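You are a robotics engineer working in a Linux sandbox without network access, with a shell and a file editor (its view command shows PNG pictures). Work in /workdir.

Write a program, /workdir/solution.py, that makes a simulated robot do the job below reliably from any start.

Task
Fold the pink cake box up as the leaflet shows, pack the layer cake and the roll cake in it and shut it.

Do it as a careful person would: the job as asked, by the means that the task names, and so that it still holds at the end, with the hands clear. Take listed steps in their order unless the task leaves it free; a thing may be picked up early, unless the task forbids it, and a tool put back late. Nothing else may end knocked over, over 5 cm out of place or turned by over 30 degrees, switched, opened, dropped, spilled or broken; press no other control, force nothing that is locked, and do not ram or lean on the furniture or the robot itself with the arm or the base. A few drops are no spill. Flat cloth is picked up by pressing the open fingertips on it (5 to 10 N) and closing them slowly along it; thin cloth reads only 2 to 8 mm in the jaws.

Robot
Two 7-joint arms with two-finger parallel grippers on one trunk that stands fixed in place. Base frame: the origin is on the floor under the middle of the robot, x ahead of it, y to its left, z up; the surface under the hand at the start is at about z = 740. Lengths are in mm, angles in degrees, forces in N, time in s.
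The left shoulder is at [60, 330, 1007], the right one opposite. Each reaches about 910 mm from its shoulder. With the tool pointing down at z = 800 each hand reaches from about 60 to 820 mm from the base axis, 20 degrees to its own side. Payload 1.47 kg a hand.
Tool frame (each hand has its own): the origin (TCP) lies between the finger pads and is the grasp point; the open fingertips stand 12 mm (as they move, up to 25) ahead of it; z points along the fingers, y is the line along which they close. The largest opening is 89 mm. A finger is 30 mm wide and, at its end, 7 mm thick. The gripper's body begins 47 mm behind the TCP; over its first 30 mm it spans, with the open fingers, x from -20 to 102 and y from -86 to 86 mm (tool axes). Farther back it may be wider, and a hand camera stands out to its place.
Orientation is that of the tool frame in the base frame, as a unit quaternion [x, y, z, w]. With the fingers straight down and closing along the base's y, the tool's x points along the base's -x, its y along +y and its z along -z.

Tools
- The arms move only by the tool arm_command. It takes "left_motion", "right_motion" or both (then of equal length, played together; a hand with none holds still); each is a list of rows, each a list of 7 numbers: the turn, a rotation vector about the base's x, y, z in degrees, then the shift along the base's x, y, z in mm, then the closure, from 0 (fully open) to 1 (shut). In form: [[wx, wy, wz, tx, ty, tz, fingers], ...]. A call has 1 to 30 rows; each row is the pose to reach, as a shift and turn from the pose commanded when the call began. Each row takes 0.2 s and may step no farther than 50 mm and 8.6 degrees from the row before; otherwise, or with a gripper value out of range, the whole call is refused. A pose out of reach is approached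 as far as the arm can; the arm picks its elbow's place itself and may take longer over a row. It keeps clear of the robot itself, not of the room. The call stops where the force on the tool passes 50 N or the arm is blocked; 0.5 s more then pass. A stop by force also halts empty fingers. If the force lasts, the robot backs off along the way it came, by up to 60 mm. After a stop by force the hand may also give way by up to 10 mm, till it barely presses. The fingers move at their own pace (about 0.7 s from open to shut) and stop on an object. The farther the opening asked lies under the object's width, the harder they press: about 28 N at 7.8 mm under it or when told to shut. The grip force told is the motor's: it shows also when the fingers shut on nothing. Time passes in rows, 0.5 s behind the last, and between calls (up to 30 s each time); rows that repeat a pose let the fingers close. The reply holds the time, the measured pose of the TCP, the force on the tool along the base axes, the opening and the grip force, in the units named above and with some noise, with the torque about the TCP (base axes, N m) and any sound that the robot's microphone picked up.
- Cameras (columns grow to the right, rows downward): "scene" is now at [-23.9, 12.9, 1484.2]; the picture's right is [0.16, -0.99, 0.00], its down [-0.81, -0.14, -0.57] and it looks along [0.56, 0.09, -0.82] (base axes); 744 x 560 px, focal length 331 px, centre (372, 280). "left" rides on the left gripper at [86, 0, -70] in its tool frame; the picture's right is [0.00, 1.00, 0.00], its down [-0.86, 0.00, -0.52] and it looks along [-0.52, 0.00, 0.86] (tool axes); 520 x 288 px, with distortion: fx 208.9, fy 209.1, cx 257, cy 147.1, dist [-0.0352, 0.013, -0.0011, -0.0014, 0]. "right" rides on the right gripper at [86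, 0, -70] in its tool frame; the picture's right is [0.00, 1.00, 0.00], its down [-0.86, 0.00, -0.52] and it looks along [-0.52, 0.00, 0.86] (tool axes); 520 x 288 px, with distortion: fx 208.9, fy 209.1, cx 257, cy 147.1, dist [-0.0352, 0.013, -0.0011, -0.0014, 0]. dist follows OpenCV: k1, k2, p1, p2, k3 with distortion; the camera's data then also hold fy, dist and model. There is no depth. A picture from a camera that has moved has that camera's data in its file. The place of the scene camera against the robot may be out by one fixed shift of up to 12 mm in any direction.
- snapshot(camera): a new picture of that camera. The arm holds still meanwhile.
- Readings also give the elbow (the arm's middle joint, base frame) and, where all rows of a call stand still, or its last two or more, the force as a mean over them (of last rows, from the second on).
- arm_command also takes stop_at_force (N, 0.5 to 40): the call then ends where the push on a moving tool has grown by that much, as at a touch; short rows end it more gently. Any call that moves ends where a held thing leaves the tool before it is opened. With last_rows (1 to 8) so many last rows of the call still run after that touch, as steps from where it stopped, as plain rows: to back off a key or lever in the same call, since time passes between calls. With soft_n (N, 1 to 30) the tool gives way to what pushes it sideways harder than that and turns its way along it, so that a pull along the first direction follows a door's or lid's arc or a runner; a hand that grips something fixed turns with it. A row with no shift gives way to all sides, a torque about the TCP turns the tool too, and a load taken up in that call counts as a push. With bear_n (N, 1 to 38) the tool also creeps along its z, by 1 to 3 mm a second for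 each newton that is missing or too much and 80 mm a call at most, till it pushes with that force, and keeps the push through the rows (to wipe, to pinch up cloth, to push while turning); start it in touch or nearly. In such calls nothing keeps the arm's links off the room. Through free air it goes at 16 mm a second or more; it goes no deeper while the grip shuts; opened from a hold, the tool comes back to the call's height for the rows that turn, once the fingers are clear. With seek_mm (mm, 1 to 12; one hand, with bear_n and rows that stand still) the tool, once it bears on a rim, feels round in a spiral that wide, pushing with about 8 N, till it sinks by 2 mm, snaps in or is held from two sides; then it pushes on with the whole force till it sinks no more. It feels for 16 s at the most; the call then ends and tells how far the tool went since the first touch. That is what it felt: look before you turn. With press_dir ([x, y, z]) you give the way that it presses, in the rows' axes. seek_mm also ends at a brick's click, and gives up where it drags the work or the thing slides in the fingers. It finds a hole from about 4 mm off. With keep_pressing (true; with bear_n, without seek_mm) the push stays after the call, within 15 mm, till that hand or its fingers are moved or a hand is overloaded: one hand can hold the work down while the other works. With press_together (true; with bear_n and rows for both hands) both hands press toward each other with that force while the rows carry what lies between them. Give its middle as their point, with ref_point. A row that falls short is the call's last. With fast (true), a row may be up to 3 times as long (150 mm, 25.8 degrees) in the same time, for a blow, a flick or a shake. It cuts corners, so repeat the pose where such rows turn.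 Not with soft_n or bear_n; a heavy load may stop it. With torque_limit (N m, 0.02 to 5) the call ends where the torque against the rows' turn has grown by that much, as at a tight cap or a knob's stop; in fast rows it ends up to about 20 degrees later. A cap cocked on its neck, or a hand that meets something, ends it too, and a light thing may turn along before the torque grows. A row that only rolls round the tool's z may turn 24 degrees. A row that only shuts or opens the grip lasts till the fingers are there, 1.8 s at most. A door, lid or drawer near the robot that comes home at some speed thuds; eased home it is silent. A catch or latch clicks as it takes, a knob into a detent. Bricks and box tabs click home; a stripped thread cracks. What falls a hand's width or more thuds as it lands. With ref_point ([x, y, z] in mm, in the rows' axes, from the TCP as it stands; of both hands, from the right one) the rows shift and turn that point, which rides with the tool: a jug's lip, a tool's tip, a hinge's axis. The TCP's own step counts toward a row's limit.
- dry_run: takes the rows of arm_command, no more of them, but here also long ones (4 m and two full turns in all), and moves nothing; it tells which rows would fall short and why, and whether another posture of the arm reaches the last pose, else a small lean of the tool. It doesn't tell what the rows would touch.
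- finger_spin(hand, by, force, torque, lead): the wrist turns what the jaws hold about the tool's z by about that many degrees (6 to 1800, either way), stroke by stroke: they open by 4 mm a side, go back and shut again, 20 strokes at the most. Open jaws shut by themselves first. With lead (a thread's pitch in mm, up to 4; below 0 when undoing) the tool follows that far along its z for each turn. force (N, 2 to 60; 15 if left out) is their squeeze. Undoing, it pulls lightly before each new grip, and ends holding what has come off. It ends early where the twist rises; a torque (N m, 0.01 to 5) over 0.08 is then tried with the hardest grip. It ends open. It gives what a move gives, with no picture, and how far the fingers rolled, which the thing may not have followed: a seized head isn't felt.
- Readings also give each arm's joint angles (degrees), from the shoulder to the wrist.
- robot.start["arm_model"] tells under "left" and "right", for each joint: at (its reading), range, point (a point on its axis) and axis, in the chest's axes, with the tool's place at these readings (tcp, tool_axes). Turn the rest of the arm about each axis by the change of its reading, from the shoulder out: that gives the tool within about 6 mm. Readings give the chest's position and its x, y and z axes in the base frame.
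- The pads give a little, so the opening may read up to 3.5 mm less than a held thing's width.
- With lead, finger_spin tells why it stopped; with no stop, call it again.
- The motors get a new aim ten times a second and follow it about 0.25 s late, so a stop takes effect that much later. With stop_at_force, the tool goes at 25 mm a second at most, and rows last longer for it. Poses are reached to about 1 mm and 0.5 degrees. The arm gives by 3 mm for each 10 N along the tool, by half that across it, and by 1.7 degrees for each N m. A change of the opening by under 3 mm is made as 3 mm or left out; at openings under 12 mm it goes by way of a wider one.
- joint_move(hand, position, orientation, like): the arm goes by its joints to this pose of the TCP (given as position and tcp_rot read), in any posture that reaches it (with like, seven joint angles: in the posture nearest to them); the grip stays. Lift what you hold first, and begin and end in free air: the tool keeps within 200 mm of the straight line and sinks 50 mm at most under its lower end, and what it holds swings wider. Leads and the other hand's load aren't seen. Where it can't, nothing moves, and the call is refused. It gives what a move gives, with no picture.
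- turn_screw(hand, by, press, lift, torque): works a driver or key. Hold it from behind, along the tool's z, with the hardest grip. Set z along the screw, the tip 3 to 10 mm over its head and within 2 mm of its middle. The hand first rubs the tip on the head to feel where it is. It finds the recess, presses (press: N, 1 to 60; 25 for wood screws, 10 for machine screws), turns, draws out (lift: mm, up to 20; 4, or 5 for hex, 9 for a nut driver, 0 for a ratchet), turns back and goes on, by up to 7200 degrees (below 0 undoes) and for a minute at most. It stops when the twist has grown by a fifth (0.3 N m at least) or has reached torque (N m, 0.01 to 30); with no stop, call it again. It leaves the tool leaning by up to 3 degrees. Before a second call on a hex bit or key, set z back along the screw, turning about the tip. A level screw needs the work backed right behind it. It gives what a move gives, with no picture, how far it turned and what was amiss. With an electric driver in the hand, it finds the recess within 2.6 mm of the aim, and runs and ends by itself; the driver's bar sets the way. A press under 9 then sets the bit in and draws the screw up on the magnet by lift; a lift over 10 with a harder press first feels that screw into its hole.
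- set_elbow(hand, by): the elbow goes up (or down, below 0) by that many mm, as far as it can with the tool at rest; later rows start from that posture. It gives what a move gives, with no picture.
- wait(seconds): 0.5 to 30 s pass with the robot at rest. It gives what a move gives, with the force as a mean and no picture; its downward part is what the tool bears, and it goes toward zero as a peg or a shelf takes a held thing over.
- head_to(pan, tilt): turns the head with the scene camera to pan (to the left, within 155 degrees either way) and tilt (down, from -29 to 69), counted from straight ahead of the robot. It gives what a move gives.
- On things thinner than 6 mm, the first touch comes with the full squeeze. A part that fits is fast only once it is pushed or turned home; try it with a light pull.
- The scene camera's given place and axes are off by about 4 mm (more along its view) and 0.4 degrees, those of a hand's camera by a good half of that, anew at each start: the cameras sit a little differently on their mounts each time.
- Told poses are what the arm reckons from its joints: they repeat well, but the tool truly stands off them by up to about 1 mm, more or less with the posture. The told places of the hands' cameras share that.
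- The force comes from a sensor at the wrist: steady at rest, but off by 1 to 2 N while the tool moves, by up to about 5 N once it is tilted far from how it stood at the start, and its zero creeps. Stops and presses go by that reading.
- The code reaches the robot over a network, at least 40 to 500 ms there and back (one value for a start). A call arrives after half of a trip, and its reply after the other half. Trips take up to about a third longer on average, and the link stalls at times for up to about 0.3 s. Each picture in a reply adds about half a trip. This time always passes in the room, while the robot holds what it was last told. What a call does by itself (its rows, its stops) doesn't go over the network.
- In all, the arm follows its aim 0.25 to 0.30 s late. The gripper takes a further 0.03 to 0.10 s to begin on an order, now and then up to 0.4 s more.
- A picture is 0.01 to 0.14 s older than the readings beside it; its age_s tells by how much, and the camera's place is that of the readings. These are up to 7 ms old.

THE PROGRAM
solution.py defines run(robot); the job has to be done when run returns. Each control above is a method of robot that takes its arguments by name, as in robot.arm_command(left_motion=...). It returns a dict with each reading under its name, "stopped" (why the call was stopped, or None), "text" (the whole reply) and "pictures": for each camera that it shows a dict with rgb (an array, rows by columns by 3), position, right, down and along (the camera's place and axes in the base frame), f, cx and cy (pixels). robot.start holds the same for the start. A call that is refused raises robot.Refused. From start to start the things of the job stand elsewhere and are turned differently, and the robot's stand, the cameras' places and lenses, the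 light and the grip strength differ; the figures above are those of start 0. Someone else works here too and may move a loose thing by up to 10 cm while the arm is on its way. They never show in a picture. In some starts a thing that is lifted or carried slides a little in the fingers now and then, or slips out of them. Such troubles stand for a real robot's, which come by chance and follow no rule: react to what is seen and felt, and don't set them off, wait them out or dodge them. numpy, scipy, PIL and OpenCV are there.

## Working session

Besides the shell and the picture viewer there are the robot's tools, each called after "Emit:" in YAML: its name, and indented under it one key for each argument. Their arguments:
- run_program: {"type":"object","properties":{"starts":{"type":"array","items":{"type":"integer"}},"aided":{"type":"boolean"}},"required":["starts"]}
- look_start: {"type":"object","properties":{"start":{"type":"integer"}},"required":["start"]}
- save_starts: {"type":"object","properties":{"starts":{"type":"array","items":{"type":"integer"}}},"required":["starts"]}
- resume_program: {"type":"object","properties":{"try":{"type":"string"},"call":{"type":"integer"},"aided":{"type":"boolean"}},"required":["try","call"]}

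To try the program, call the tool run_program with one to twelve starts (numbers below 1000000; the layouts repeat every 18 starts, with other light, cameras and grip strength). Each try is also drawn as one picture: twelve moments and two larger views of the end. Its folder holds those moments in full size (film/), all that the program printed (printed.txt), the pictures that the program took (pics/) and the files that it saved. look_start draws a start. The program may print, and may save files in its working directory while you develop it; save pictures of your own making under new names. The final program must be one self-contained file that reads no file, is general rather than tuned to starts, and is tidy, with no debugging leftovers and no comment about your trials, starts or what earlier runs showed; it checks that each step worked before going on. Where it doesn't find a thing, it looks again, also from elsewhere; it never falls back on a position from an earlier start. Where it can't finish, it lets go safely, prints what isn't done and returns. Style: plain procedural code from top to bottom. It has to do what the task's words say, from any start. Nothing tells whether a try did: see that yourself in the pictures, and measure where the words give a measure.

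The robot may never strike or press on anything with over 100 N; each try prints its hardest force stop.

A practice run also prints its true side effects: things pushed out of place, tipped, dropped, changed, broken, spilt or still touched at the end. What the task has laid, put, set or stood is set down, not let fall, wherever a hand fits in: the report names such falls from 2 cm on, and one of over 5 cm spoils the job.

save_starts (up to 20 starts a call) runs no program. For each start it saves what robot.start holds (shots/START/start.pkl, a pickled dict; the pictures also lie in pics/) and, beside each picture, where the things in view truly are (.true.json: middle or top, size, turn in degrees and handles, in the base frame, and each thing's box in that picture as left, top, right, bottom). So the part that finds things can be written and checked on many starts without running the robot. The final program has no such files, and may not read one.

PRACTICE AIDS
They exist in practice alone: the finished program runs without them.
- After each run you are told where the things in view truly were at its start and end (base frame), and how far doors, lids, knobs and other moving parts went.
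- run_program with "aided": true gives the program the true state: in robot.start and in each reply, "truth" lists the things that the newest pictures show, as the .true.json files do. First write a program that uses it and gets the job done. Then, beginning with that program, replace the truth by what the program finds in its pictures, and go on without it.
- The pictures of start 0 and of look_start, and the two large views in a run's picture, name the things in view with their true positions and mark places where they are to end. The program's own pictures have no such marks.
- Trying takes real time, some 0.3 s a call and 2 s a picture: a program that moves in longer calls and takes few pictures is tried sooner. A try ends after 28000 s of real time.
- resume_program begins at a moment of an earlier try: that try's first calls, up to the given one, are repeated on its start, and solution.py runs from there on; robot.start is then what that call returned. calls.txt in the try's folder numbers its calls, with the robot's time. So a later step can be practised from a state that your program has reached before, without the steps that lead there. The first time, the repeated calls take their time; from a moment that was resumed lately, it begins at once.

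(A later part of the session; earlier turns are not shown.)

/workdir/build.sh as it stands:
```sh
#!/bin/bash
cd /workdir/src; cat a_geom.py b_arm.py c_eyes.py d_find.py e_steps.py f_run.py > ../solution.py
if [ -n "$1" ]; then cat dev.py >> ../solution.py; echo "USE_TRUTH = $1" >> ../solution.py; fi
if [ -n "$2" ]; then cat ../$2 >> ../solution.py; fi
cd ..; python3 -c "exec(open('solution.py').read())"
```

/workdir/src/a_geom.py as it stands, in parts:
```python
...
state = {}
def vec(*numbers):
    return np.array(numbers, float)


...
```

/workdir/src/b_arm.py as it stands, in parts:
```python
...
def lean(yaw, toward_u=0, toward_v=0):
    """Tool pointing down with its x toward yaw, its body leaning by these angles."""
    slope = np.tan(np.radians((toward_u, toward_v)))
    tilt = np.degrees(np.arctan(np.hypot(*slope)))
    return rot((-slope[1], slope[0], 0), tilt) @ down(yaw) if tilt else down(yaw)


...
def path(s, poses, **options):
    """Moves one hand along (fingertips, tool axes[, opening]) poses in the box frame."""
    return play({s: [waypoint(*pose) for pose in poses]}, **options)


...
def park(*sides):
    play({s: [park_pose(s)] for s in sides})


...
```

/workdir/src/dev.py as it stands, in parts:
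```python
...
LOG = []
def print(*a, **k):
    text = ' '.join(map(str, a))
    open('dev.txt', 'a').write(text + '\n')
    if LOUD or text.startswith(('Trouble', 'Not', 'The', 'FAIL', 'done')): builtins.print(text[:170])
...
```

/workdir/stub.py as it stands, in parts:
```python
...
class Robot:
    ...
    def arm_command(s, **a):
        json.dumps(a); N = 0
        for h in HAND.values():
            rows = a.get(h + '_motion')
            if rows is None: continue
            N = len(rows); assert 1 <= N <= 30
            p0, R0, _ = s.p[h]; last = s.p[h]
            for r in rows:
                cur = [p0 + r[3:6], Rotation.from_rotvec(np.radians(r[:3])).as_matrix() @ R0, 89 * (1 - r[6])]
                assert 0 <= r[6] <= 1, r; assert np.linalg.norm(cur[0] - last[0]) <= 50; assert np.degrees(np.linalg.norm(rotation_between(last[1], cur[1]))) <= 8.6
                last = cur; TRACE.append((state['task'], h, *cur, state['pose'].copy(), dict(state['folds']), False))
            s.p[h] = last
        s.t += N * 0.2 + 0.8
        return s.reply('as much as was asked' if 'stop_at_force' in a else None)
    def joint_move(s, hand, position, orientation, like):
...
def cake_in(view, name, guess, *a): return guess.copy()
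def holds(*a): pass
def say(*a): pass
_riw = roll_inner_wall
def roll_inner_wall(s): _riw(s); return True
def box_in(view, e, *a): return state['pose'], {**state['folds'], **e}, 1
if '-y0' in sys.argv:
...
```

```bash
cd /workdir && python3 - <<'E'
s=open('stub.py').read()
s=s.replace("'as much as was asked' if 'stop_at_force' in a else None","'as much as was asked' if a.get('stop_at_force') in (3,) else None")
s=s.replace("def holds(*a): pass","""def holds(*a): pass
def holds_cake(s): return True
def packed(name, *a): state['packed'][name] = vec(*state['pose'][:2], 742, 90); return True
def lid_shut(): path(1, [((-22, 230, 50), lean(0, 0, 55))], hold=2); park(1); return True
def ears_folded(s): return True""")
open('stub.py','w').write(s)
E
for n in 0 1 2 3 4 5 6 7 8 9 10 11 12 13 14 15 16 17; do (echo "== $n $(python3 stub.py $n -r -c 2>&1 | cut -c1-170)") > tmp/stub_$n.txt & done; wait; for n in 0 1 2 3 4 5 6 7 8 9 10 11 12 13 14 15 16 17; do cat tmp/stub_$n.txt; done; nproc
```

```text
== 0 [403.  80.] [303.   0.] [410.   0.] [450.  54.] The box is folded, packed and shut.
661.0000000000007 []
   ('fold the left wall', 'right') margin 4 857 [  22.   10.   13.  150.   23.    8. -168.] [ 411. -100.  770.] 0
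   ('fold the right wall', 'left') margin 3 1066 [  33.    5.    1.  150.   25.   12. -169.] [411. 104. 789.] 0
   ('fold the right ears', 'roll cake', 'cake') 8 627 right [ 511. -152.  776.]
   ('fold the right ears', 'roll cake', 'board') 17 627 right [ 511. -152.  776.]
== 1 [498. -13.] [401.   0.] [471.  12.] [514.   0.] The box is folded, packed and shut.
662.0000000000005 []
== 2 [355.  98.] [255.   0.] [380.   0.] [450.   0.] The box is folded, packed and shut.
703.6000000000006 [(1, 'layer cake', array([-0.5,  0.8,  0. ]), 100)]
   ('fold the left wall', 'right') margin 2 941 [  28.    6.   11.  154.   29.    7. -170.] [ 381. -100.  770.] 0
   ('fold the right wall', 'left') margin 5 1150 [  43.    1.   -6.  155.   26.   11. -167.] [381. 104. 789.] 0
== 3 [450. 102.] [352.   0.] [422.   0.] [465.   0.] The box is folded, packed and shut.
701.6000000000006 [(1, 'layer cake', array([-0.1,  1. ,  0. ]), 52)]
   ('fold the left wall', 'right') margin 5 945 [  20.   11.   13.  148.   21.    9. -167.] [ 423. -100.  770.] 0
   ('fold the right wall', 'left') margin 3 1154 [  30.    7.    2.  148.   24.   13. -169.] [423. 104. 789.] 0
== 4 [512. -28.] [409.   0.] [479.   0.] [522.   0.] The box is folded, packed and shut.
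663.2000000000005 []
   ('raise the back wall', 'left') margin -2 416 [   1.   84.   21.   24.   29.   80. -103.] [749.  89. 795.] 3
== 5 [396.   7.] [295. -30.] [420.   0.] [450.   0.] The box is folded, packed and shut.
661.6000000000006 []
   ('fold the left wall', 'right') margin 5 855 [  20.   11.   13.  148.   22.    9. -167.] [ 421. -100.  770.] 0
   ('fold the right wall', 'left') margin 3 1064 [  31.    6.    2.  148.   24.   13. -169.] [421. 104. 789.] 0
   ('lift the lid', 'layer cake', 'cake') 17 235 left [583.  95. 782.]
   ('lift the lid', 'layer cake', 'board') 18 235 left [583.  95. 782.]
== 6 [457.  90.] [355.  36.] [425.   0.] [468.   0.] The box is folded, packed and shut.
670.8000000000004 []
   ('fold the left wall', 'right') margin 5 899 [  20.   11.   13.  147.   21.    9. -167.] [ 426. -100.  770.] 0
   ('fold the right wall', 'left') margin 3 1108 [  30.    7.    3.  148.   24.   13. -169.] [426. 104. 789.] 0
   ('fold the right ears', 'roll cake', 'cake') 6 669 right [ 526. -152.  776.]
== 7 [452. -22.] [353.   0.] [423.   0.] [466.   0.] The box is folded, packed and shut.
705.8000000000005 [(-1, 'roll cake', array([ 0.5, -0.9,  0. ]), 60)]
   ('fold the left wall', 'right') margin 5 940 [  20.   11.   13.  148.   21.    9. -167.] [ 424. -100.  770.] 0
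   ('fold the right wall', 'left') margin 3 1149 [  30.    7.    3.  148.   24.   13. -169.] [424. 104. 789.] 0
== 8 [383. -22.] [281.   0.] [410.   0.] [450.   0.] The box is folded, packed and shut.
675.8000000000006 []
   ('fold the left wall', 'right') margin 4 910 [  22.   10.   13.  150.   23.    8. -168.] [ 411. -100.  770.] 0
   ('fold the right wall', 'left') margin 3 1119 [  33.    5.    1.  150.   25.   12. -169.] [411. 104. 789.] 0
   ('fold the right ears', 'roll cake', 'cake') 9 681 right [ 491. -152.  776.]
== 9 [351. 116.] [250.   0.] [370.   0.] [450.   6.] The box is folded, packed and shut.
661.2000000000006 []
   ('raise the back wall', 'left') margin 5 439 [  23.  -34.    6.  173.   80.   47. -124.] [265.  90. 879.] 0
   ('fold the left wall', 'right') margin 2 857 [  31.    5.    9.  156.   31.    6. -170.] [ 371. -100.  770.] 0
   ('fold the right ears', 'roll cake', 'cake') 6 627 right [ 471. -152.  776.]
== 10 [394. -34.] [289.  -6.] [420.   0.] [450.   0.] The box is folded, packed and shut.
662.8000000000006 []
   ('fold the left wall', 'right') margin 5 870 [  20.   11.   13.  148.   22.    9. -167.] [ 421. -100.  770.] 0
   ('fold the right wall', 'left') margin 3 1079 [  31.    6.    2.  148.   24.   13. -169.] [421. 104. 789.] 0
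   ('lift the lid', 'layer cake', 'cake') 15 250 left [577. 119. 782.]
== 11 [351. -61.] [252. -66.] [380.   0.] [450.  -6.] The box is folded, packed and shut.
673.4000000000005 []
   ('lift the lid', 'right') margin 2 283 [ 40. -20.  36. 176. -20.  17.   4.] [ 174. -101.  773.] 0
   ('fold the left wall', 'right') margin 2 911 [  28.    6.   11.  154.   29.    7. -170.] [ 381. -100.  770.] 0
   ('fold the right wall', 'left') margin 5 1120 [  43.    1.   -6.  155.   26.   11. -167.] [381. 104. 789.] 0
   ('lift the lid', 'layer cake', 'cake') 13 291 left [540.  59. 782.]
   ('fold the left ears', 'layer cake', 'cake') 6 567 left [461. 152. 776.]
== 12 [389. 118.] [286.   0.] [360.   6.] [450.   0.] The box is folded, packed and shut.
674.0000000000007 []
   ('raise the back wall', 'left') margin 2 479 [  23.  -38.    5.  176.   79.   47. -122.] [255.  96. 879.] 0
   ('fold the left ears', 'left') margin 5 587 [ 29. -19.  18. 173.  36.  22. -47.] [254. 144. 785.] 0
   ('fold the left wall', 'left') margin 4 882 [ 23. -55. -19. 174.   3.  34. -40.] [351. 245. 926.] 0
   ('fold the left wall', 'right') margin 4 897 [  34.    5.    8.  157.   31.    6. -168.] [361. -94. 770.] 0
   ('fold the right ears', 'roll cake', 'cake') 6 668 right [ 441. -146.  776.]
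== 13 [392. -61.] [289. -84.] [420. -12.] [450.   0.] The box is folded, packed and shut.
701.6000000000006 [(-1, 'roll cake', array([ 0.3, -1. ,  0. ]), 36)]
   ('lift the lid', 'right') margin 1 300 [ 31. -20.  34. 177. -24.  13.  -4.] [ 211. -119.  773.] 0
   ('lift the lid', 'layer cake', 'cake') 17 308 left [577.  41. 782.]
   ('lift the lid', 'layer cake', 'board') 18 308 left [577.  41. 782.]
   ('raise the back wall', 'layer cake', 'cake') 14 482 left [690. 136. 795.]
   ('fold the left ears', 'layer cake', 'cake') 7 583 left [521. 140. 776.]
== 14 [451. -43.] [349. -90.] [420. -12.] [462.   0.] The box is folded, packed and shut.
661.4000000000005 []
   ('lift the lid', 'layer cake', 'cake') 10 248 left [637.  35. 782.]
   ('raise the back wall', 'layer cake', 'cake') 14 422 left [690. 107. 795.]
== 15 [362. -30.] [261. -12.] [360.   0.] [450.   0.] The box is folded, packed and shut.
660.8000000000005 []
   ('raise the back wall', 'left') margin 3 436 [  25.  -37.    6.  175.   80.   46. -123.] [255.  90. 879.] 0
   ('fold the left wall', 'left') margin 4 839 [ 24. -54. -19. 174.   3.  34. -38.] [351. 239. 926.] 0
   ('fold the left wall', 'right') margin 1 854 [  34.    4.    7.  157.   33.    6. -170.] [ 361. -100.  770.] 0
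   ('fold the left ears', 'layer cake', 'cake') 15 508 left [461. 172. 790.]
   ('shut the lid', 'layer cake', 'cake') 12 2078 left [428. 250. 804.]
== 16 [454.  96.] [355.   6.] [425.   0.] [468.   0.] The box is folded, packed and shut.
675.8000000000006 []
   ('fold the left wall', 'right') margin 5 914 [  20.   11.   13.  147.   21.    9. -167.] [ 426. -100.  770.] 0
   ('fold the right wall', 'left') margin 3 1123 [  30.    7.    3.  148.   24.   13. -169.] [426. 104. 789.] 0
== 17 [456.  43.] [355.   0.] [425.   0.] [468.   0.] The box is folded, packed and shut.
660.2000000000005 []
   ('fold the left wall', 'right') margin 5 856 [  20.   11.   13.  147.   21.    9. -167.] [ 426. -100.  770.] 0
   ('fold the right wall', 'left') margin 3 1065 [  30.    7.    3.  148.   24.   13. -169.] [426. 104. 789.] 0
   ('fold the right ears', 'roll cake', 'cake') 6 626 right [ 526. -152.  776.]
2
```

```bash
cd /workdir && cat > x3.py <<'E'
_ls = lid_shut
def lid_shut():
    ok = _ls(); t = LOG[-2]['true']['folds']; print('   side view: lid %.1f' % state['folds']['lid'], ok, 'true', t.get('lid'), t.get('tuck'), t.get('front')); return ok
E
cat x3.py >> src/dev.py && ./build.sh False
```

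```text
(no output)
```

Emit:
run_program:
  starts: [0,3,6,7,9,10,11,12,13,14,15,16]
  aided: true

```text
start 0: the program ran to its end; ended at 700 s after 285 calls; force stops 0; side effects: layer cake broken; picture: runs/083_start0/film.png
truly, at the start (base frame, mm): pink cake box middle [434.0, 80.0, 741.0], turned -120.0 degrees; layer cake middle [655.0, 398.0, 769.0], turned -51.0 degrees; pink cake box inside top [438.0, 78.0, 742.0], turned -120.0 degrees; roll cake middle [618.0, -226.0, 769.0], turned 132.0 degrees; pink cake box left front ear middle [416.0, 231.0, 741.0], turned to -0.0 degrees (shut 90.0, open 0.0); pink cake box left inner wall middle [528.0, 242.0, 741.0], turned to 0.0 degrees (shut 90.0, open 0.0); pink cake box left wall top middle [512.0, 216.0, 741.0], turned to 0.0 degrees (shut 90.0, open 0.0); pink cake box left outer wall middle [497.0, 188.0, 741.0], turned to 0.0 degrees (shut 90.0, open 0.0); pink cake box front wall middle [354.0, 126.0, 741.0], turned to 0.0 degrees (shut 90.0, open 0.0); pink cake box left back ear middle [574.0, 140.0, 741.0], turned to 0.0 degrees (shut 90.0, open 0.0); black work board middle [655.0, 398.0, 746.0], turned -51.0 degrees; pink cake box back wall middle [514.0, 34.0, 741.0], turned to -0.0 degrees (shut 90.0, open 0.0); pink cake box left lid wing middle [650.0, 82.0, 741.0], turned to 0.0 degrees (shut 90.0, open 0.0); pink cake box right front ear middle [295.0, 20.0, 741.0], turned to -0.0 degrees (shut 90.0, open 0.0); bread plate middle [470.0, -950.0, 795.0], turned 0.0 degrees; pink cake box right outer wall middle [372.0, -28.0, 741.0], turned to 0.0 degrees (shut 90.0, open 0.0)
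truly, at the end (base frame, mm): pink cake box right wall top middle [434.0, -32.0, 799.0], turned to 89.5 degrees (shut 90.0, open 0.0); pink cake box left wall top middle [438.0, 156.0, 799.0], turned to 89.2 degrees (shut 90.0, open 0.0); pink cake box right outer wall middle [434.0, -34.0, 770.0], turned to 89.5 degrees (shut 90.0, open 0.0); pink cake box left outer wall middle [438.0, 158.0, 770.0], turned to 89.5 degrees (shut 90.0, open 0.0); pink cake box right inner wall middle [434.0, -29.0, 770.0], turned to 89.7 degrees (shut 90.0, open 0.0); pink cake box left inner wall middle [438.0, 153.0, 770.0], turned to 90.1 degrees (shut 90.0, open 0.0); pink cake box right lid wing middle [432.0, -22.0, 775.0], turned to 99.2 degrees (shut 90.0, open 0.0); red work board middle [618.0, -226.0, 746.0], turned 132.0 degrees; pink cake box lid middle [436.0, 62.0, 797.0], turned to 90.8 degrees (shut 90.0, open 0.0); pink cake box front wall middle [372.0, 64.0, 770.0], turned to 89.3 degrees (shut 90.0, open 0.0); pink cake box back wall middle [499.0, 61.0, 770.0], turned to 91.1 degrees (shut 90.0, open 0.0); black work board middle [655.0, 398.0, 746.0], turned -51.0 degrees
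truly, parts that move: pink cake box left front ear turns from 90 (shut) to 0 (open) degrees: -0 at the start, -13.7 to 164.5 on the way, 89.6 at the end; pink cake box left inner wall turns from 90 (shut) to 0 (open) degrees: 0 at the start, 0 to 106.3 on the way, 90.1 at the end; pink cake box left wall top turns from 90 (shut) to 0 (open) degrees: 0 at the start, 0 to 103.6 on the way, 89.2 at the end; pink cake box left outer wall turns from 90 (shut) to 0 (open) degrees: 0 at the start, -0.7 to 90.5 on the way, 89.5 at the end; pink cake box front wall turns from 90 (shut) to 0 (open) degrees: 0 at the start, 0 to 144.5 on the way, 89.3 at the end; pink cake box left back ear turns from 90 (shut) to 0 (open) degrees: 0 at the start, -1.2 to 162.3 on the way, 89.6 at the end; pink cake box back wall turns from 90 (shut) to 0 (open) degrees: -0 at the start, -1.6 to 91.6 on the way, 91.1 at the end; pink cake box left lid wing turns from 90 (shut) to 0 (open) degrees: 0 at the start, -1.9 to 167.3 on the way, 99.8 at the end
Trouble while trying to move the box back: a hand fell short of its pose
The box is folded, packed and shut.

start 3: the program ran to its end; ended at 794 s after 285 calls; force stops 0; side effects: none; picture: runs/083_start3/film.png
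truly, at the start (base frame, mm): pink cake box middle [489.0, 102.0, 741.0], turned -55.0 degrees; layer cake middle [676.0, 382.0, 770.0], turned -82.0 degrees; pink cake box inside top [493.0, 104.0, 742.0], turned -55.0 degrees; roll cake middle [633.0, -283.0, 769.0], turned -146.0 degrees; pink cake box right front ear middle [484.0, -50.0, 741.0], turned to -0.0 degrees (shut 90.0, open 0.0); pink cake box right outer wall middle [560.0, -1.0, 741.0], turned to -0.0 degrees (shut 90.0, open 0.0); pink cake box right wall top middle [578.0, -27.0, 741.0], turned to 0.0 degrees (shut 90.0, open 0.0); pink cake box front wall middle [414.0, 49.0, 741.0], turned to -0.0 degrees (shut 90.0, open 0.0); pink cake box right inner wall middle [596.0, -52.0, 741.0], turned to 0.0 degrees (shut 90.0, open 0.0); pink cake box right back ear middle [633.0, 53.0, 741.0], turned to 0.0 degrees (shut 90.0, open 0.0); pink cake box left front ear middle [346.0, 150.0, 741.0], turned to 0.0 degrees (shut 90.0, open 0.0); red work board middle [633.0, -283.0, 746.0], turned -146.0 degrees; pink cake box back wall middle [566.0, 154.0, 741.0], turned to 0.0 degrees (shut 90.0, open 0.0); pink cake box left outer wall middle [419.0, 205.0, 741.0], turned to 0.0 degrees (shut 90.0, open 0.0); pink cake box left wall top middle [401.0, 230.0, 741.0], turned to -0.0 degrees (shut 90.0, open 0.0); pink cake box right lid wing middle [705.0, 117.0, 741.0], turned to 0.0 degrees (shut 90.0, open 0.0)
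truly, at the end (base frame, mm): pink cake box middle [459.0, 1.0, 741.0], turned -89.0 degrees; pink cake box left wall top middle [458.0, 94.0, 799.0], turned to 89.7 degrees (shut 90.0, open 0.0); pink cake box right wall top middle [460.0, -93.0, 799.0], turned to 90.0 degrees (shut 90.0, open 0.0); pink cake box left outer wall middle [458.0, 97.0, 770.0], turned to 89.5 degrees (shut 90.0, open 0.0); pink cake box right outer wall middle [460.0, -95.0, 770.0], turned to 89.5 degrees (shut 90.0, open 0.0); pink cake box right inner wall middle [460.0, -90.0, 770.0], turned to 89.3 degrees (shut 90.0, open 0.0); pink cake box right lid wing middle [458.0, -84.0, 775.0], turned to 97.2 degrees (shut 90.0, open 0.0); red work board middle [633.0, -283.0, 746.0], turned -146.0 degrees; pink cake box lid middle [459.0, 1.0, 797.0], turned to 90.9 degrees (shut 90.0, open 0.0); pink cake box front wall middle [395.0, 0.0, 770.0], turned to 89.3 degrees (shut 90.0, open 0.0); pink cake box back wall middle [522.0, 1.0, 770.0], turned to 91.1 degrees (shut 90.0, open 0.0); black work board middle [677.0, 389.0, 746.0], turned -83.0 degrees
truly, parts that move: pink cake box right front ear turns from 90 (shut) to 0 (open) degrees: -0 at the start, -12.3 to 163.7 on the way, 89.6 at the end; pink cake box right outer wall turns from 90 (shut) to 0 (open) degrees: -0 at the start, -0 to 90.4 on the way, 89.5 at the end; pink cake box right wall top turns from 90 (shut) to 0 (open) degrees: 0 at the start, -0.1 to 103.2 on the way, 90 at the end; pink cake box front wall turns from 90 (shut) to 0 (open) degrees: -0 at the start, -0 to 143.8 on the way, 89.3 at the end; pink cake box right inner wall turns from 90 (shut) to 0 (open) degrees: 0 at the start, 0 to 105.7 on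 the way, 89.3 at the end; pink cake box right back ear turns from 90 (shut) to 0 (open) degrees: 0 at the start, -4.4 to 164.8 on the way, 89.6 at the end; pink cake box left front ear turns from 90 (shut) to 0 (open) degrees: 0 at the start, -12.3 to 165.6 on the way, 89.6 at the end; pink cake box back wall turns from 90 (shut) to 0 (open) degrees: 0 at the start, -1.6 to 91.6 on the way, 91.1 at the end
The box is folded, packed and shut.

start 6: the program ran to its end; ended at 779 s after 278 calls; force stops 0; side effects: roll cake broken; picture: runs/083_start6/film.png
truly, at the start (base frame, mm): pink cake box middle [547.0, 90.0, 741.0], turned -106.0 degrees; layer cake middle [638.0, 435.0, 769.0], turned -50.0 degrees; pink cake box inside top [550.0, 88.0, 742.0], turned -106.0 degrees; roll cake middle [618.0, -220.0, 769.0], turned -93.0 degrees; pink cake box right inner wall middle [495.0, -90.0, 741.0], turned to 0.0 degrees (shut 90.0, open 0.0); pink cake box right wall top middle [503.0, -61.0, 741.0], turned to 0.0 degrees (shut 90.0, open 0.0); pink cake box left front ear middle [493.0, 232.0, 741.0], turned to -0.0 degrees (shut 90.0, open 0.0); pink cake box right outer wall middle [512.0, -31.0, 741.0], turned to 0.0 degrees (shut 90.0, open 0.0); pink cake box right front ear middle [425.0, -2.0, 741.0], turned to -0.0 degrees (shut 90.0, open 0.0); pink cake box left inner wall middle [598.0, 269.0, 741.0], turned to 0.0 degrees (shut 90.0, open 0.0); pink cake box left wall top middle [590.0, 240.0, 741.0], turned to 0.0 degrees (shut 90.0, open 0.0); pink cake box left outer wall middle [581.0, 210.0, 741.0], turned to 0.0 degrees (shut 90.0, open 0.0); red work board middle [618.0, -220.0, 746.0], turned -93.0 degrees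; pink cake box right back ear middle [600.0, -53.0, 741.0], turned to 0.0 degrees (shut 90.0, open 0.0); black work board middle [638.0, 435.0, 746.0], turned -50.0 degrees; pink cake box front wall middle [458.0, 115.0, 741.0], turned to 0.0 degrees (shut 90.0, open 0.0)
truly, at the end (base frame, mm): pink cake box middle [456.0, 4.0, 741.0], turned -93.0 degrees; pink cake box left wall top middle [462.0, 98.0, 799.0], turned to 89.1 degrees (shut 90.0, open 0.0); pink cake box right wall top middle [450.0, -89.0, 799.0], turned to 88.7 degrees (shut 90.0, open 0.0); pink cake box left outer wall middle [462.0, 100.0, 770.0], turned to 89.5 degrees (shut 90.0, open 0.0); pink cake box left inner wall middle [462.0, 95.0, 770.0], turned to 90.2 degrees (shut 90.0, open 0.0); pink cake box right outer wall middle [450.0, -91.0, 770.0], turned to 89.5 degrees (shut 90.0, open 0.0); pink cake box right inner wall middle [451.0, -86.0, 770.0], turned to 90.6 degrees (shut 90.0, open 0.0); pink cake box right lid wing middle [449.0, -80.0, 775.0], turned to 98.5 degrees (shut 90.0, open 0.0); red work board middle [618.0, -220.0, 746.0], turned -93.0 degrees; pink cake box lid middle [456.0, 4.0, 797.0], turned to 90.8 degrees (shut 90.0, open 0.0); pink cake box front wall middle [392.0, 8.0, 770.0], turned to 89.3 degrees (shut 90.0, open 0.0); pink cake box tuck flap middle [394.0, 8.0, 769.0], turned to 88.8 degrees (shut 90.0, open 0.0); pink cake box back wall middle [519.0, 1.0, 770.0], turned to 91.1 degrees (shut 90.0, open 0.0); black work board middle [638.0, 435.0, 746.0], turned -50.0 degrees
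truly, parts that move: pink cake box right inner wall turns from 90 (shut) to 0 (open) degrees: 0 at the start, 0 to 107 on the way, 90.6 at the end; pink cake box right wall top turns from 90 (shut) to 0 (open) degrees: 0 at the start, -0.1 to 103 on the way, 88.7 at the end; pink cake box left front ear turns from 90 (shut) to 0 (open) degrees: -0 at the start, -14.8 to 165.6 on the way, 89.6 at the end; pink cake box right outer wall turns from 90 (shut) to 0 (open) degrees: 0 at the start, 0 to 90.4 on the way, 89.5 at the end; pink cake box right front ear turns from 90 (shut) to 0 (open) degrees: -0 at the start, -14.8 to 164.4 on the way, 89.6 at the end; pink cake box left inner wall turns from 90 (shut) to 0 (open) degrees: 0 at the start, -0.1 to 107.2 on the way, 90.2 at the end; pink cake box left wall top turns from 90 (shut) to 0 (open) degrees: 0 at the start, -0.1 to 102.8 on the way, 89.1 at the end; pink cake box left outer wall turns from 90 (shut) to 0 (open) degrees: 0 at the start, -0.9 to 90.5 on the way, 89.5 at the end
The box is folded, packed and shut.

start 7: the program ran to its end; ended at 727 s after 287 calls; force stops 0; side effects: none; picture: runs/083_start7/film.png
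truly, at the start (base frame, mm): pink cake box middle [517.0, -22.0, 741.0], turned -125.0 degrees; layer cake middle [707.0, 318.0, 769.0], turned -7.0 degrees; pink cake box inside top [521.0, -24.0, 742.0], turned -125.0 degrees; roll cake middle [695.0, -264.0, 771.0], turned -152.0 degrees; bread plate middle [520.0, -1050.0, 795.0], turned 0.0 degrees; noodle dough middle [749.0, -1021.0, 799.0], turned 0.0 degrees; dough plate middle [750.0, -1020.0, 795.0], turned 0.0 degrees
truly, at the end (base frame, mm): pink cake box left wall top middle [472.0, 92.0, 799.0], turned to 89.2 degrees (shut 90.0, open 0.0); pink cake box right wall top middle [461.0, -95.0, 799.0], turned to 89.3 degrees (shut 90.0, open 0.0); pink cake box left outer wall middle [473.0, 94.0, 770.0], turned to 89.5 degrees (shut 90.0, open 0.0); pink cake box right outer wall middle [461.0, -97.0, 770.0], turned to 89.5 degrees (shut 90.0, open 0.0); pink cake box left inner wall middle [472.0, 89.0, 770.0], turned to 90.1 degrees (shut 90.0, open 0.0); pink cake box right inner wall middle [461.0, -92.0, 770.0], turned to 90.0 degrees (shut 90.0, open 0.0); pink cake box right lid wing middle [460.0, -85.0, 775.0], turned to 99.2 degrees (shut 90.0, open 0.0); pink cake box lid middle [466.0, -1.0, 797.0], turned to 90.7 degrees (shut 90.0, open 0.0); pink cake box front wall middle [403.0, 3.0, 770.0], turned to 89.2 degrees (shut 90.0, open 0.0); pink cake box tuck flap middle [405.0, 2.0, 769.0], turned to 88.9 degrees (shut 90.0, open 0.0); pink cake box back wall middle [529.0, -5.0, 770.0], turned to 91.2 degrees (shut 90.0, open 0.0); red work board middle [695.0, -266.0, 746.0], turned -153.0 degrees; black work board middle [707.0, 318.0, 746.0], turned -7.0 degrees
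truly, parts that move: pink cake box right inner wall turns from 90 (shut) to 0 (open) degrees: -0 at the start, -0 to 105.9 on the way, 90 at the end; pink cake box right wall top turns from 90 (shut) to 0 (open) degrees: -0 at the start, -0.2 to 103.3 on the way, 89.3 at the end; pink cake box right back ear turns from 90 (shut) to 0 (open) degrees: 0 at the start, -3.5 to 162.7 on the way, 89.6 at the end; pink cake box right outer wall turns from 90 (shut) to 0 (open) degrees: 0.1 at the start, 0 to 90.5 on the way, 89.5 at the end; pink cake box back wall turns from 90 (shut) to 0 (open) degrees: 0 at the start, -1.6 to 91.6 on the way, 91.2 at the end; pink cake box front wall turns from 90 (shut) to 0 (open) degrees: 0 at the start, 0 to 144.4 on the way, 89.2 at the end; pink cake box left outer wall turns from 90 (shut) to 0 (open) degrees: -0 at the start, -0.7 to 90.5 on the way, 89.5 at the end; pink cake box left back ear turns from 90 (shut) to 0 (open) degrees: -0 at the start, -1.1 to 164.9 on the way, 89.6 at the end
The box is folded, packed and shut.

start 9: the program ran to its end; ended at 700 s after 271 calls; force stops 0; side effects: none; picture: runs/083_start9/film.png
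truly, at the start (base frame, mm): pink cake box middle [377.0, 116.0, 741.0], turned -81.0 degrees; layer cake middle [523.0, 374.0, 769.0], turned 102.0 degrees; pink cake box inside top [381.0, 117.0, 742.0], turned -81.0 degrees; roll cake middle [607.0, -270.0, 769.0], turned 150.0 degrees; pink cake box left back ear middle [448.0, 250.0, 741.0], turned to 0.0 degrees (shut 90.0, open 0.0); pink cake box left lid wing middle [544.0, 253.0, 741.0], turned to 0.0 degrees (shut 90.0, open 0.0); pink cake box left wall top middle [353.0, 270.0, 741.0], turned to 0.0 degrees (shut 90.0, open 0.0); black work board middle [523.0, 374.0, 746.0], turned 102.0 degrees; pink cake box left outer wall middle [358.0, 239.0, 741.0], turned to 0.0 degrees (shut 90.0, open 0.0); pink cake box left inner wall middle [348.0, 301.0, 741.0], turned to 0.0 degrees (shut 90.0, open 0.0); pink cake box back wall middle [469.0, 130.0, 741.0], turned to -0.0 degrees (shut 90.0, open 0.0); pink cake box lid middle [559.0, 145.0, 741.0], turned to 0.0 degrees (shut 90.0, open 0.0); pink cake box left front ear middle [268.0, 222.0, 741.0], turned to -0.0 degrees (shut 90.0, open 0.0); pink cake box tuck flap middle [646.0, 159.0, 741.0], turned to -0.0 degrees (shut 90.0, open 0.0); pink cake box right inner wall middle [407.0, -69.0, 741.0], turned to 0.0 degrees (shut 90.0, open 0.0); pink cake box right wall top middle [402.0, -38.0, 741.0], turned to 0.0 degrees (shut 90.0, open 0.0)
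truly, at the end (base frame, mm): pink cake box middle [440.0, 6.0, 741.0], turned -90.0 degrees; pink cake box right wall top middle [441.0, -88.0, 799.0], turned to 88.8 degrees (shut 90.0, open 0.0); pink cake box left wall top middle [439.0, 100.0, 799.0], turned to 88.4 degrees (shut 90.0, open 0.0); pink cake box right outer wall middle [441.0, -90.0, 770.0], turned to 89.5 degrees (shut 90.0, open 0.0); pink cake box left outer wall middle [439.0, 102.0, 770.0], turned to 89.5 degrees (shut 90.0, open 0.0); pink cake box right inner wall middle [441.0, -85.0, 770.0], turned to 90.5 degrees (shut 90.0, open 0.0); pink cake box right lid wing middle [439.0, -79.0, 775.0], turned to 97.7 degrees (shut 90.0, open 0.0); pink cake box left inner wall middle [439.0, 97.0, 771.0], turned to 90.9 degrees (shut 90.0, open 0.0); black work board middle [523.0, 374.0, 746.0], turned 102.0 degrees; red work board middle [607.0, -270.0, 746.0], turned 150.0 degrees; pink cake box lid middle [440.0, 6.0, 797.0], turned to 90.7 degrees (shut 90.0, open 0.0); pink cake box front wall middle [376.0, 5.0, 770.0], turned to 89.2 degrees (shut 90.0, open 0.0); pink cake box tuck flap middle [378.0, 5.0, 769.0], turned to 88.8 degrees (shut 90.0, open 0.0); pink cake box back wall middle [503.0, 6.0, 770.0], turned to 91.2 degrees (shut 90.0, open 0.0)
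truly, parts that move: pink cake box left back ear turns from 90 (shut) to 0 (open) degrees: 0 at the start, -1.2 to 162.3 on the way, 89.6 at the end; pink cake box left lid wing turns from 90 (shut) to 0 (open) degrees: 0 at the start, -3.7 to 165.1 on the way, 97.4 at the end; pink cake box left wall top turns from 90 (shut) to 0 (open) degrees: 0 at the start, -1.6 to 101.3 on the way, 88.4 at the end; pink cake box left outer wall turns from 90 (shut) to 0 (open) degrees: 0 at the start, -0.7 to 90.4 on the way, 89.5 at the end; pink cake box left inner wall turns from 90 (shut) to 0 (open) degrees: 0 at the start, -1.6 to 106.5 on the way, 90.9 at the end; pink cake box back wall turns from 90 (shut) to 0 (open) degrees: -0 at the start, -1.5 to 91.6 on the way, 91.2 at the end; pink cake box lid turns from 90 (shut) to 0 (open) degrees: 0 at the start, -6.8 to 90.7 on the way, 90.7 at the end; pink cake box left front ear turns from 90 (shut) to 0 (open) degrees: -0 at the start, -11.8 to 165 on the way, 89.6 at the end
The box is folded, packed and shut.

start 10: the program ran to its end; ended at 1008 s after 367 calls; force stops 0; side effects: none; picture: runs/083_start10/film.png
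truly, at the start (base frame, mm): pink cake box middle [459.0, -34.0, 741.0], turned -64.0 degrees; layer cake middle [636.0, 352.0, 769.0], turned -112.0 degrees; pink cake box inside top [463.0, -32.0, 742.0], turned -64.0 degrees; roll cake middle [673.0, -283.0, 769.0], turned 68.0 degrees; pink cake box left inner wall middle [377.0, 134.0, 741.0], turned to 0.0 degrees (shut 90.0, open 0.0); pink cake box left wall top middle [391.0, 107.0, 741.0], turned to 0.0 degrees (shut 90.0, open 0.0); pink cake box left back ear middle [488.0, 115.0, 741.0], turned to 0.0 degrees (shut 90.0, open 0.0); pink cake box left outer wall middle [404.0, 78.0, 741.0], turned to 0.0 degrees (shut 90.0, open 0.0); pink cake box left lid wing middle [579.0, 146.0, 741.0], turned to 0.0 degrees (shut 90.0, open 0.0); pink cake box left front ear middle [324.0, 36.0, 741.0], turned to -0.0 degrees (shut 90.0, open 0.0); pink cake box back wall middle [542.0, 6.0, 741.0], turned to -0.0 degrees (shut 90.0, open 0.0); pink cake box lid middle [624.0, 46.0, 741.0], turned to 0.0 degrees (shut 90.0, open 0.0); pink cake box front wall middle [376.0, -74.0, 741.0], turned to 0.0 degrees (shut 90.0, open 0.0); black work board middle [636.0, 352.0, 746.0], turned -112.0 degrees; pink cake box tuck flap middle [704.0, 85.0, 741.0], turned to -0.0 degrees (shut 90.0, open 0.0); pink cake box right back ear middle [594.0, -104.0, 741.0], turned to 0.0 degrees (shut 90.0, open 0.0)
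truly, at the end (base frame, mm): pink cake box middle [422.0, 2.0, 741.0], turned -91.0 degrees; pink cake box left lid wing middle [419.0, 89.0, 815.0], turned to 93.0 degrees (shut 90.0, open 0.0); pink cake box left wall top middle [424.0, 97.0, 799.0], turned to 77.5 degrees (shut 90.0, open 0.0); pink cake box right wall top middle [421.0, -91.0, 799.0], turned to 89.0 degrees (shut 90.0, open 0.0); black work board middle [636.0, 352.0, 746.0], turned -112.0 degrees; pink cake box left outer wall middle [424.0, 99.0, 770.0], turned to 89.0 degrees (shut 90.0, open 0.0); pink cake box right outer wall middle [421.0, -94.0, 770.0], turned to 89.6 degrees (shut 90.0, open 0.0)
truly, parts that move: pink cake box left inner wall turns from 90 (shut) to 0 (open) degrees: 0 at the start, -10.2 to 107.3 on the way, 90.3 at the end; pink cake box left wall top turns from 90 (shut) to 0 (open) degrees: 0 at the start, -12.4 to 102.5 on the way, 77.5 at the end; pink cake box left back ear turns from 90 (shut) to 0 (open) degrees: 0 at the start, -1.2 to 160 on the way, 89.5 at the end; pink cake box left outer wall turns from 90 (shut) to 0 (open) degrees: 0 at the start, -0.8 to 90.4 on the way, 89 at the end; pink cake box left lid wing turns from 90 (shut) to 0 (open) degrees: 0 at the start, -2.8 to 155.4 on the way, 93 at the end; pink cake box left front ear turns from 90 (shut) to 0 (open) degrees: -0 at the start, -13.9 to 165 on the way, 89.5 at the end; pink cake box back wall turns from 90 (shut) to 0 (open) degrees: -0 at the start, -1.7 to 91.7 on the way, 91.3 at the end; pink cake box lid turns from 90 (shut) to 0 (open) degrees: 0 at the start, -5.6 to 87.9 on the way, 56.6 at the end
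Trouble while trying to shut the lid: a hand fell short of its pose
Not done: could not shut the lid (it did not work in 5 tries); the steps after it are left undone.

start 11: the program ran to its end; ended at 798 s after 329 calls; force stops 0; side effects: layer cake broken; roll cake broken; picture: runs/083_start11/film.png
truly, at the start (base frame, mm): pink cake box middle [448.0, -61.0, 741.0], turned -58.0 degrees; layer cake middle [550.0, 293.0, 769.0], turned 99.0 degrees; pink cake box inside top [451.0, -59.0, 742.0], turned -58.0 degrees; roll cake middle [561.0, -373.0, 769.0], turned 14.0 degrees; pink cake box left back ear middle [461.0, 91.0, 741.0], turned to 0.0 degrees (shut 90.0, open 0.0); pink cake box left lid wing middle [548.0, 131.0, 741.0], turned to 0.0 degrees (shut 90.0, open 0.0); pink cake box left outer wall middle [382.0, 45.0, 741.0], turned to 0.0 degrees (shut 90.0, open 0.0); pink cake box right front ear middle [435.0, -212.0, 741.0], turned to -0.0 degrees (shut 90.0, open 0.0); pink cake box left wall top middle [365.0, 72.0, 741.0], turned to 0.0 degrees (shut 90.0, open 0.0); pink cake box back wall middle [526.0, -12.0, 741.0], turned to -0.0 degrees (shut 90.0, open 0.0); pink cake box left inner wall middle [349.0, 98.0, 741.0], turned to 0.0 degrees (shut 90.0, open 0.0); pink cake box lid middle [604.0, 37.0, 741.0], turned to 0.0 degrees (shut 90.0, open 0.0); pink cake box right inner wall middle [547.0, -219.0, 741.0], turned to 0.0 degrees (shut 90.0, open 0.0); pink cake box right wall top middle [530.0, -193.0, 741.0], turned to 0.0 degrees (shut 90.0, open 0.0); pink cake box right outer wall middle [514.0, -167.0, 741.0], turned to 0.0 degrees (shut 90.0, open 0.0); red work board middle [561.0, -373.0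, 746.0], turned 14.0 degrees
truly, at the end (base frame, mm): pink cake box left wall top middle [396.0, 146.0, 799.0], turned to 88.8 degrees (shut 90.0, open 0.0); pink cake box right wall top middle [451.0, -34.0, 799.0], turned to 89.7 degrees (shut 90.0, open 0.0); pink cake box left lid wing middle [396.0, 135.0, 794.0], turned to 99.3 degrees (shut 90.0, open 0.0); pink cake box right lid wing middle [445.0, -27.0, 794.0], turned to 95.5 degrees (shut 90.0, open 0.0); pink cake box left outer wall middle [396.0, 148.0, 770.0], turned to 89.5 degrees (shut 90.0, open 0.0); pink cake box left inner wall middle [397.0, 143.0, 770.0], turned to 90.5 degrees (shut 90.0, open 0.0); pink cake box right outer wall middle [452.0, -36.0, 770.0], turned to 89.5 degrees (shut 90.0, open 0.0); black work board middle [550.0, 293.0, 746.0], turned 99.0 degrees; pink cake box tuck flap middle [367.0, 39.0, 804.0], turned to 98.3 degrees (shut 90.0, open 0.0); pink cake box lid middle [428.0, 57.0, 815.0], turned to 76.3 degrees (shut 90.0, open 0.0); pink cake box front wall middle [363.0, 37.0, 770.0], turned to 89.4 degrees (shut 90.0, open 0.0); pink cake box back wall middle [485.0, 75.0, 770.0], turned to 89.1 degrees (shut 90.0, open 0.0); red work board middle [561.0, -373.0, 746.0], turned 14.0 degrees
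truly, parts that move: pink cake box left back ear turns from 90 (shut) to 0 (open) degrees: 0 at the start, -1.1 to 162 on the way, 89.6 at the end; pink cake box left lid wing turns from 90 (shut) to 0 (open) degrees: 0 at the start, -1.7 to 166.8 on the way, 99.3 at the end; pink cake box left outer wall turns from 90 (shut) to 0 (open) degrees: 0 at the start, -1.1 to 90.5 on the way, 89.5 at the end; pink cake box right front ear turns from 90 (shut) to 0 (open) degrees: -0 at the start, -12 to 161.6 on the way, 89.6 at the end; pink cake box left wall top turns from 90 (shut) to 0 (open) degrees: 0 at the start, -0.1 to 101.8 on the way, 88.8 at the end; pink cake box back wall turns from 90 (shut) to 0 (open) degrees: -0 at the start, -1.7 to 91.6 on the way, 89.1 at the end; pink cake box left inner wall turns from 90 (shut) to 0 (open) degrees: 0 at the start, 0 to 107.1 on the way, 90.5 at the end; pink cake box lid turns from 90 (shut) to 0 (open) degrees: 0 at the start, -6.4 to 81 on the way, 76.3 at the end
Trouble while trying to pack the roll cake: the fingers came down on top of the roll cake
Trouble while trying to shut the lid: a hand fell short of its pose
The left hand could not move away freely: a hand fell short of its pose
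The right hand could not move away freely: a hand fell short of its pose
The box is folded, packed and shut.

start 12: the program ran to its end; ended at 750 s after 287 calls; force stops 0; side effects: none; picture: runs/083_start12/film.png
truly, at the start (base frame, mm): pink cake box middle [494.0, 118.0, 741.0], turned -109.0 degrees; layer cake middle [633.0, 423.0, 769.0], turned -23.0 degrees; pink cake box inside top [498.0, 117.0, 742.0], turned -109.0 degrees; roll cake middle [572.0, -272.0, 769.0], turned -15.0 degrees; pink cake box right inner wall middle [434.0, -59.0, 741.0], turned to 0.0 degrees (shut 90.0, open 0.0); pink cake box left front ear middle [446.0, 262.0, 741.0], turned to -0.0 degrees (shut 90.0, open 0.0); pink cake box right wall top middle [444.0, -30.0, 741.0], turned to 0.0 degrees (shut 90.0, open 0.0); pink cake box right outer wall middle [454.0, 0.0, 741.0], turned to 0.0 degrees (shut 90.0, open 0.0); pink cake box left inner wall middle [554.0, 295.0, 741.0], turned to 0.0 degrees (shut 90.0, open 0.0); pink cake box left wall top middle [544.0, 266.0, 741.0], turned to 0.0 degrees (shut 90.0, open 0.0); pink cake box right back ear middle [542.0, -26.0, 741.0], turned to 0.0 degrees (shut 90.0, open 0.0); pink cake box left outer wall middle [534.0, 237.0, 741.0], turned to 0.0 degrees (shut 90.0, open 0.0); red work board middle [572.0, -272.0, 746.0], turned -15.0 degrees; pink cake box right front ear middle [369.0, 32.0, 741.0], turned to -0.0 degrees (shut 90.0, open 0.0); pink cake box front wall middle [407.0, 147.0, 741.0], turned to 0.0 degrees (shut 90.0, open 0.0); pink cake box right lid wing middle [636.0, -45.0, 741.0], turned to 0.0 degrees (shut 90.0, open 0.0)
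truly, at the end (base frame, mm): pink cake box middle [437.0, 1.0, 741.0], turned -89.0 degrees; pink cake box right wall top middle [438.0, -93.0, 799.0], turned to 89.2 degrees (shut 90.0, open 0.0); pink cake box left wall top middle [436.0, 95.0, 799.0], turned to 89.0 degrees (shut 90.0, open 0.0); pink cake box right outer wall middle [438.0, -95.0, 770.0], turned to 89.5 degrees (shut 90.0, open 0.0); pink cake box left outer wall middle [436.0, 97.0, 770.0], turned to 89.5 degrees (shut 90.0, open 0.0); pink cake box right inner wall middle [438.0, -90.0, 770.0], turned to 90.1 degrees (shut 90.0, open 0.0); pink cake box right lid wing middle [437.0, -83.0, 775.0], turned to 98.0 degrees (shut 90.0, open 0.0); pink cake box left inner wall middle [436.0, 92.0, 770.0], turned to 90.3 degrees (shut 90.0, open 0.0); red work board middle [572.0, -272.0, 746.0], turned -15.0 degrees; pink cake box lid middle [438.0, 1.0, 797.0], turned to 91.0 degrees (shut 90.0, open 0.0); pink cake box front wall middle [374.0, 0.0, 770.0], turned to 89.4 degrees (shut 90.0, open 0.0); pink cake box back wall middle [500.0, 2.0, 770.0], turned to 90.9 degrees (shut 90.0, open 0.0); black work board middle [634.0, 423.0, 746.0], turned -23.0 degrees
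truly, parts that move: pink cake box right inner wall turns from 90 (shut) to 0 (open) degrees: 0 at the start, 0 to 106.8 on the way, 90.1 at the end; pink cake box left front ear turns from 90 (shut) to 0 (open) degrees: -0 at the start, -12.9 to 164.4 on the way, 89.6 at the end; pink cake box right wall top turns from 90 (shut) to 0 (open) degrees: 0 at the start, -0.2 to 103.4 on the way, 89.2 at the end; pink cake box right outer wall turns from 90 (shut) to 0 (open) degrees: 0 at the start, 0 to 90.5 on the way, 89.5 at the end; pink cake box left inner wall turns from 90 (shut) to 0 (open) degrees: 0 at the start, -1.3 to 106.3 on the way, 90.3 at the end; pink cake box left wall top turns from 90 (shut) to 0 (open) degrees: 0 at the start, -1.3 to 102.2 on the way, 89 at the end; pink cake box right back ear turns from 90 (shut) to 0 (open) degrees: 0 at the start, -3.3 to 164.5 on the way, 89.6 at the end; pink cake box left outer wall turns from 90 (shut) to 0 (open) degrees: 0 at the start, -0.7 to 90.4 on the way, 89.5 at the end
Trouble while trying to fold the left wall: a hand fell short of its pose
The right hand could not move away freely: a hand fell short of its pose
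The box is folded, packed and shut.

start 13: the program ran to its end; ended at 766 s after 292 calls; force stops 0; side effects: none; picture: runs/083_start13/film.png
truly, at the start (base frame, mm): pink cake box middle [447.0, -61.0, 741.0], turned -110.0 degrees; layer cake middle [680.0, 242.0, 769.0], turned -165.0 degrees; pink cake box inside top [451.0, -63.0, 742.0], turned -110.0 degrees; roll cake middle [637.0, -284.0, 771.0], turned 15.0 degrees; black work board middle [680.0, 242.0, 746.0], turned -165.0 degrees; pink cake box left inner wall middle [511.0, 115.0, 741.0], turned to -0.0 degrees (shut 90.0, open 0.0); pink cake box left wall top middle [501.0, 86.0, 741.0], turned to -0.0 degrees (shut 90.0, open 0.0); pink cake box left outer wall middle [490.0, 56.0, 741.0], turned to 0.1 degrees (shut 90.0, open 0.0); pink cake box right outer wall middle [404.0, -179.0, 741.0], turned to -0.0 degrees (shut 90.0, open 0.0); pink cake box right wall top middle [394.0, -208.0, 741.0], turned to 0.0 degrees (shut 90.0, open 0.0); pink cake box left back ear middle [574.0, 22.0, 741.0], turned to -0.0 degrees (shut 90.0, open 0.0); pink cake box right inner wall middle [383.0, -237.0, 741.0], turned to 0.0 degrees (shut 90.0, open 0.0); pink cake box right back ear middle [491.0, -207.0, 741.0], turned to -0.0 degrees (shut 90.0, open 0.0); pink cake box right front ear middle [320.0, -144.0, 741.0], turned to -0.0 degrees (shut 90.0, open 0.0); pink cake box left front ear middle [403.0, 84.0, 741.0], turned to 0.0 degrees (shut 90.0, open 0.0); pink cake box back wall middle [534.0, -93.0, 741.0], turned to 0.0 degrees (shut 90.0, open 0.0)
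truly, at the end (base frame, mm): pink cake box right wall top middle [436.0, -99.0, 799.0], turned to 88.7 degrees (shut 90.0, open 0.0); pink cake box left wall top middle [442.0, 89.0, 799.0], turned to 89.0 degrees (shut 90.0, open 0.0); pink cake box right outer wall middle [436.0, -101.0, 770.0], turned to 89.5 degrees (shut 90.0, open 0.0); pink cake box right inner wall middle [436.0, -96.0, 770.0], turned to 90.6 degrees (shut 90.0, open 0.0); pink cake box left outer wall middle [442.0, 91.0, 770.0], turned to 89.5 degrees (shut 90.0, open 0.0); pink cake box right lid wing middle [435.0, -88.0, 775.0], turned to 101.0 degrees (shut 90.0, open 0.0); pink cake box left inner wall middle [442.0, 86.0, 770.0], turned to 90.3 degrees (shut 90.0, open 0.0); pink cake box lid middle [439.0, -5.0, 797.0], turned to 90.8 degrees (shut 90.0, open 0.0); red work board middle [635.0, -278.0, 746.0], turned 13.0 degrees; pink cake box front wall middle [375.0, -3.0, 770.0], turned to 89.3 degrees (shut 90.0, open 0.0); pink cake box tuck flap middle [377.0, -3.0, 769.0], turned to 88.8 degrees (shut 90.0, open 0.0); pink cake box back wall middle [502.0, -7.0, 770.0], turned to 91.1 degrees (shut 90.0, open 0.0); black work board middle [680.0, 242.0, 746.0], turned -165.0 degrees
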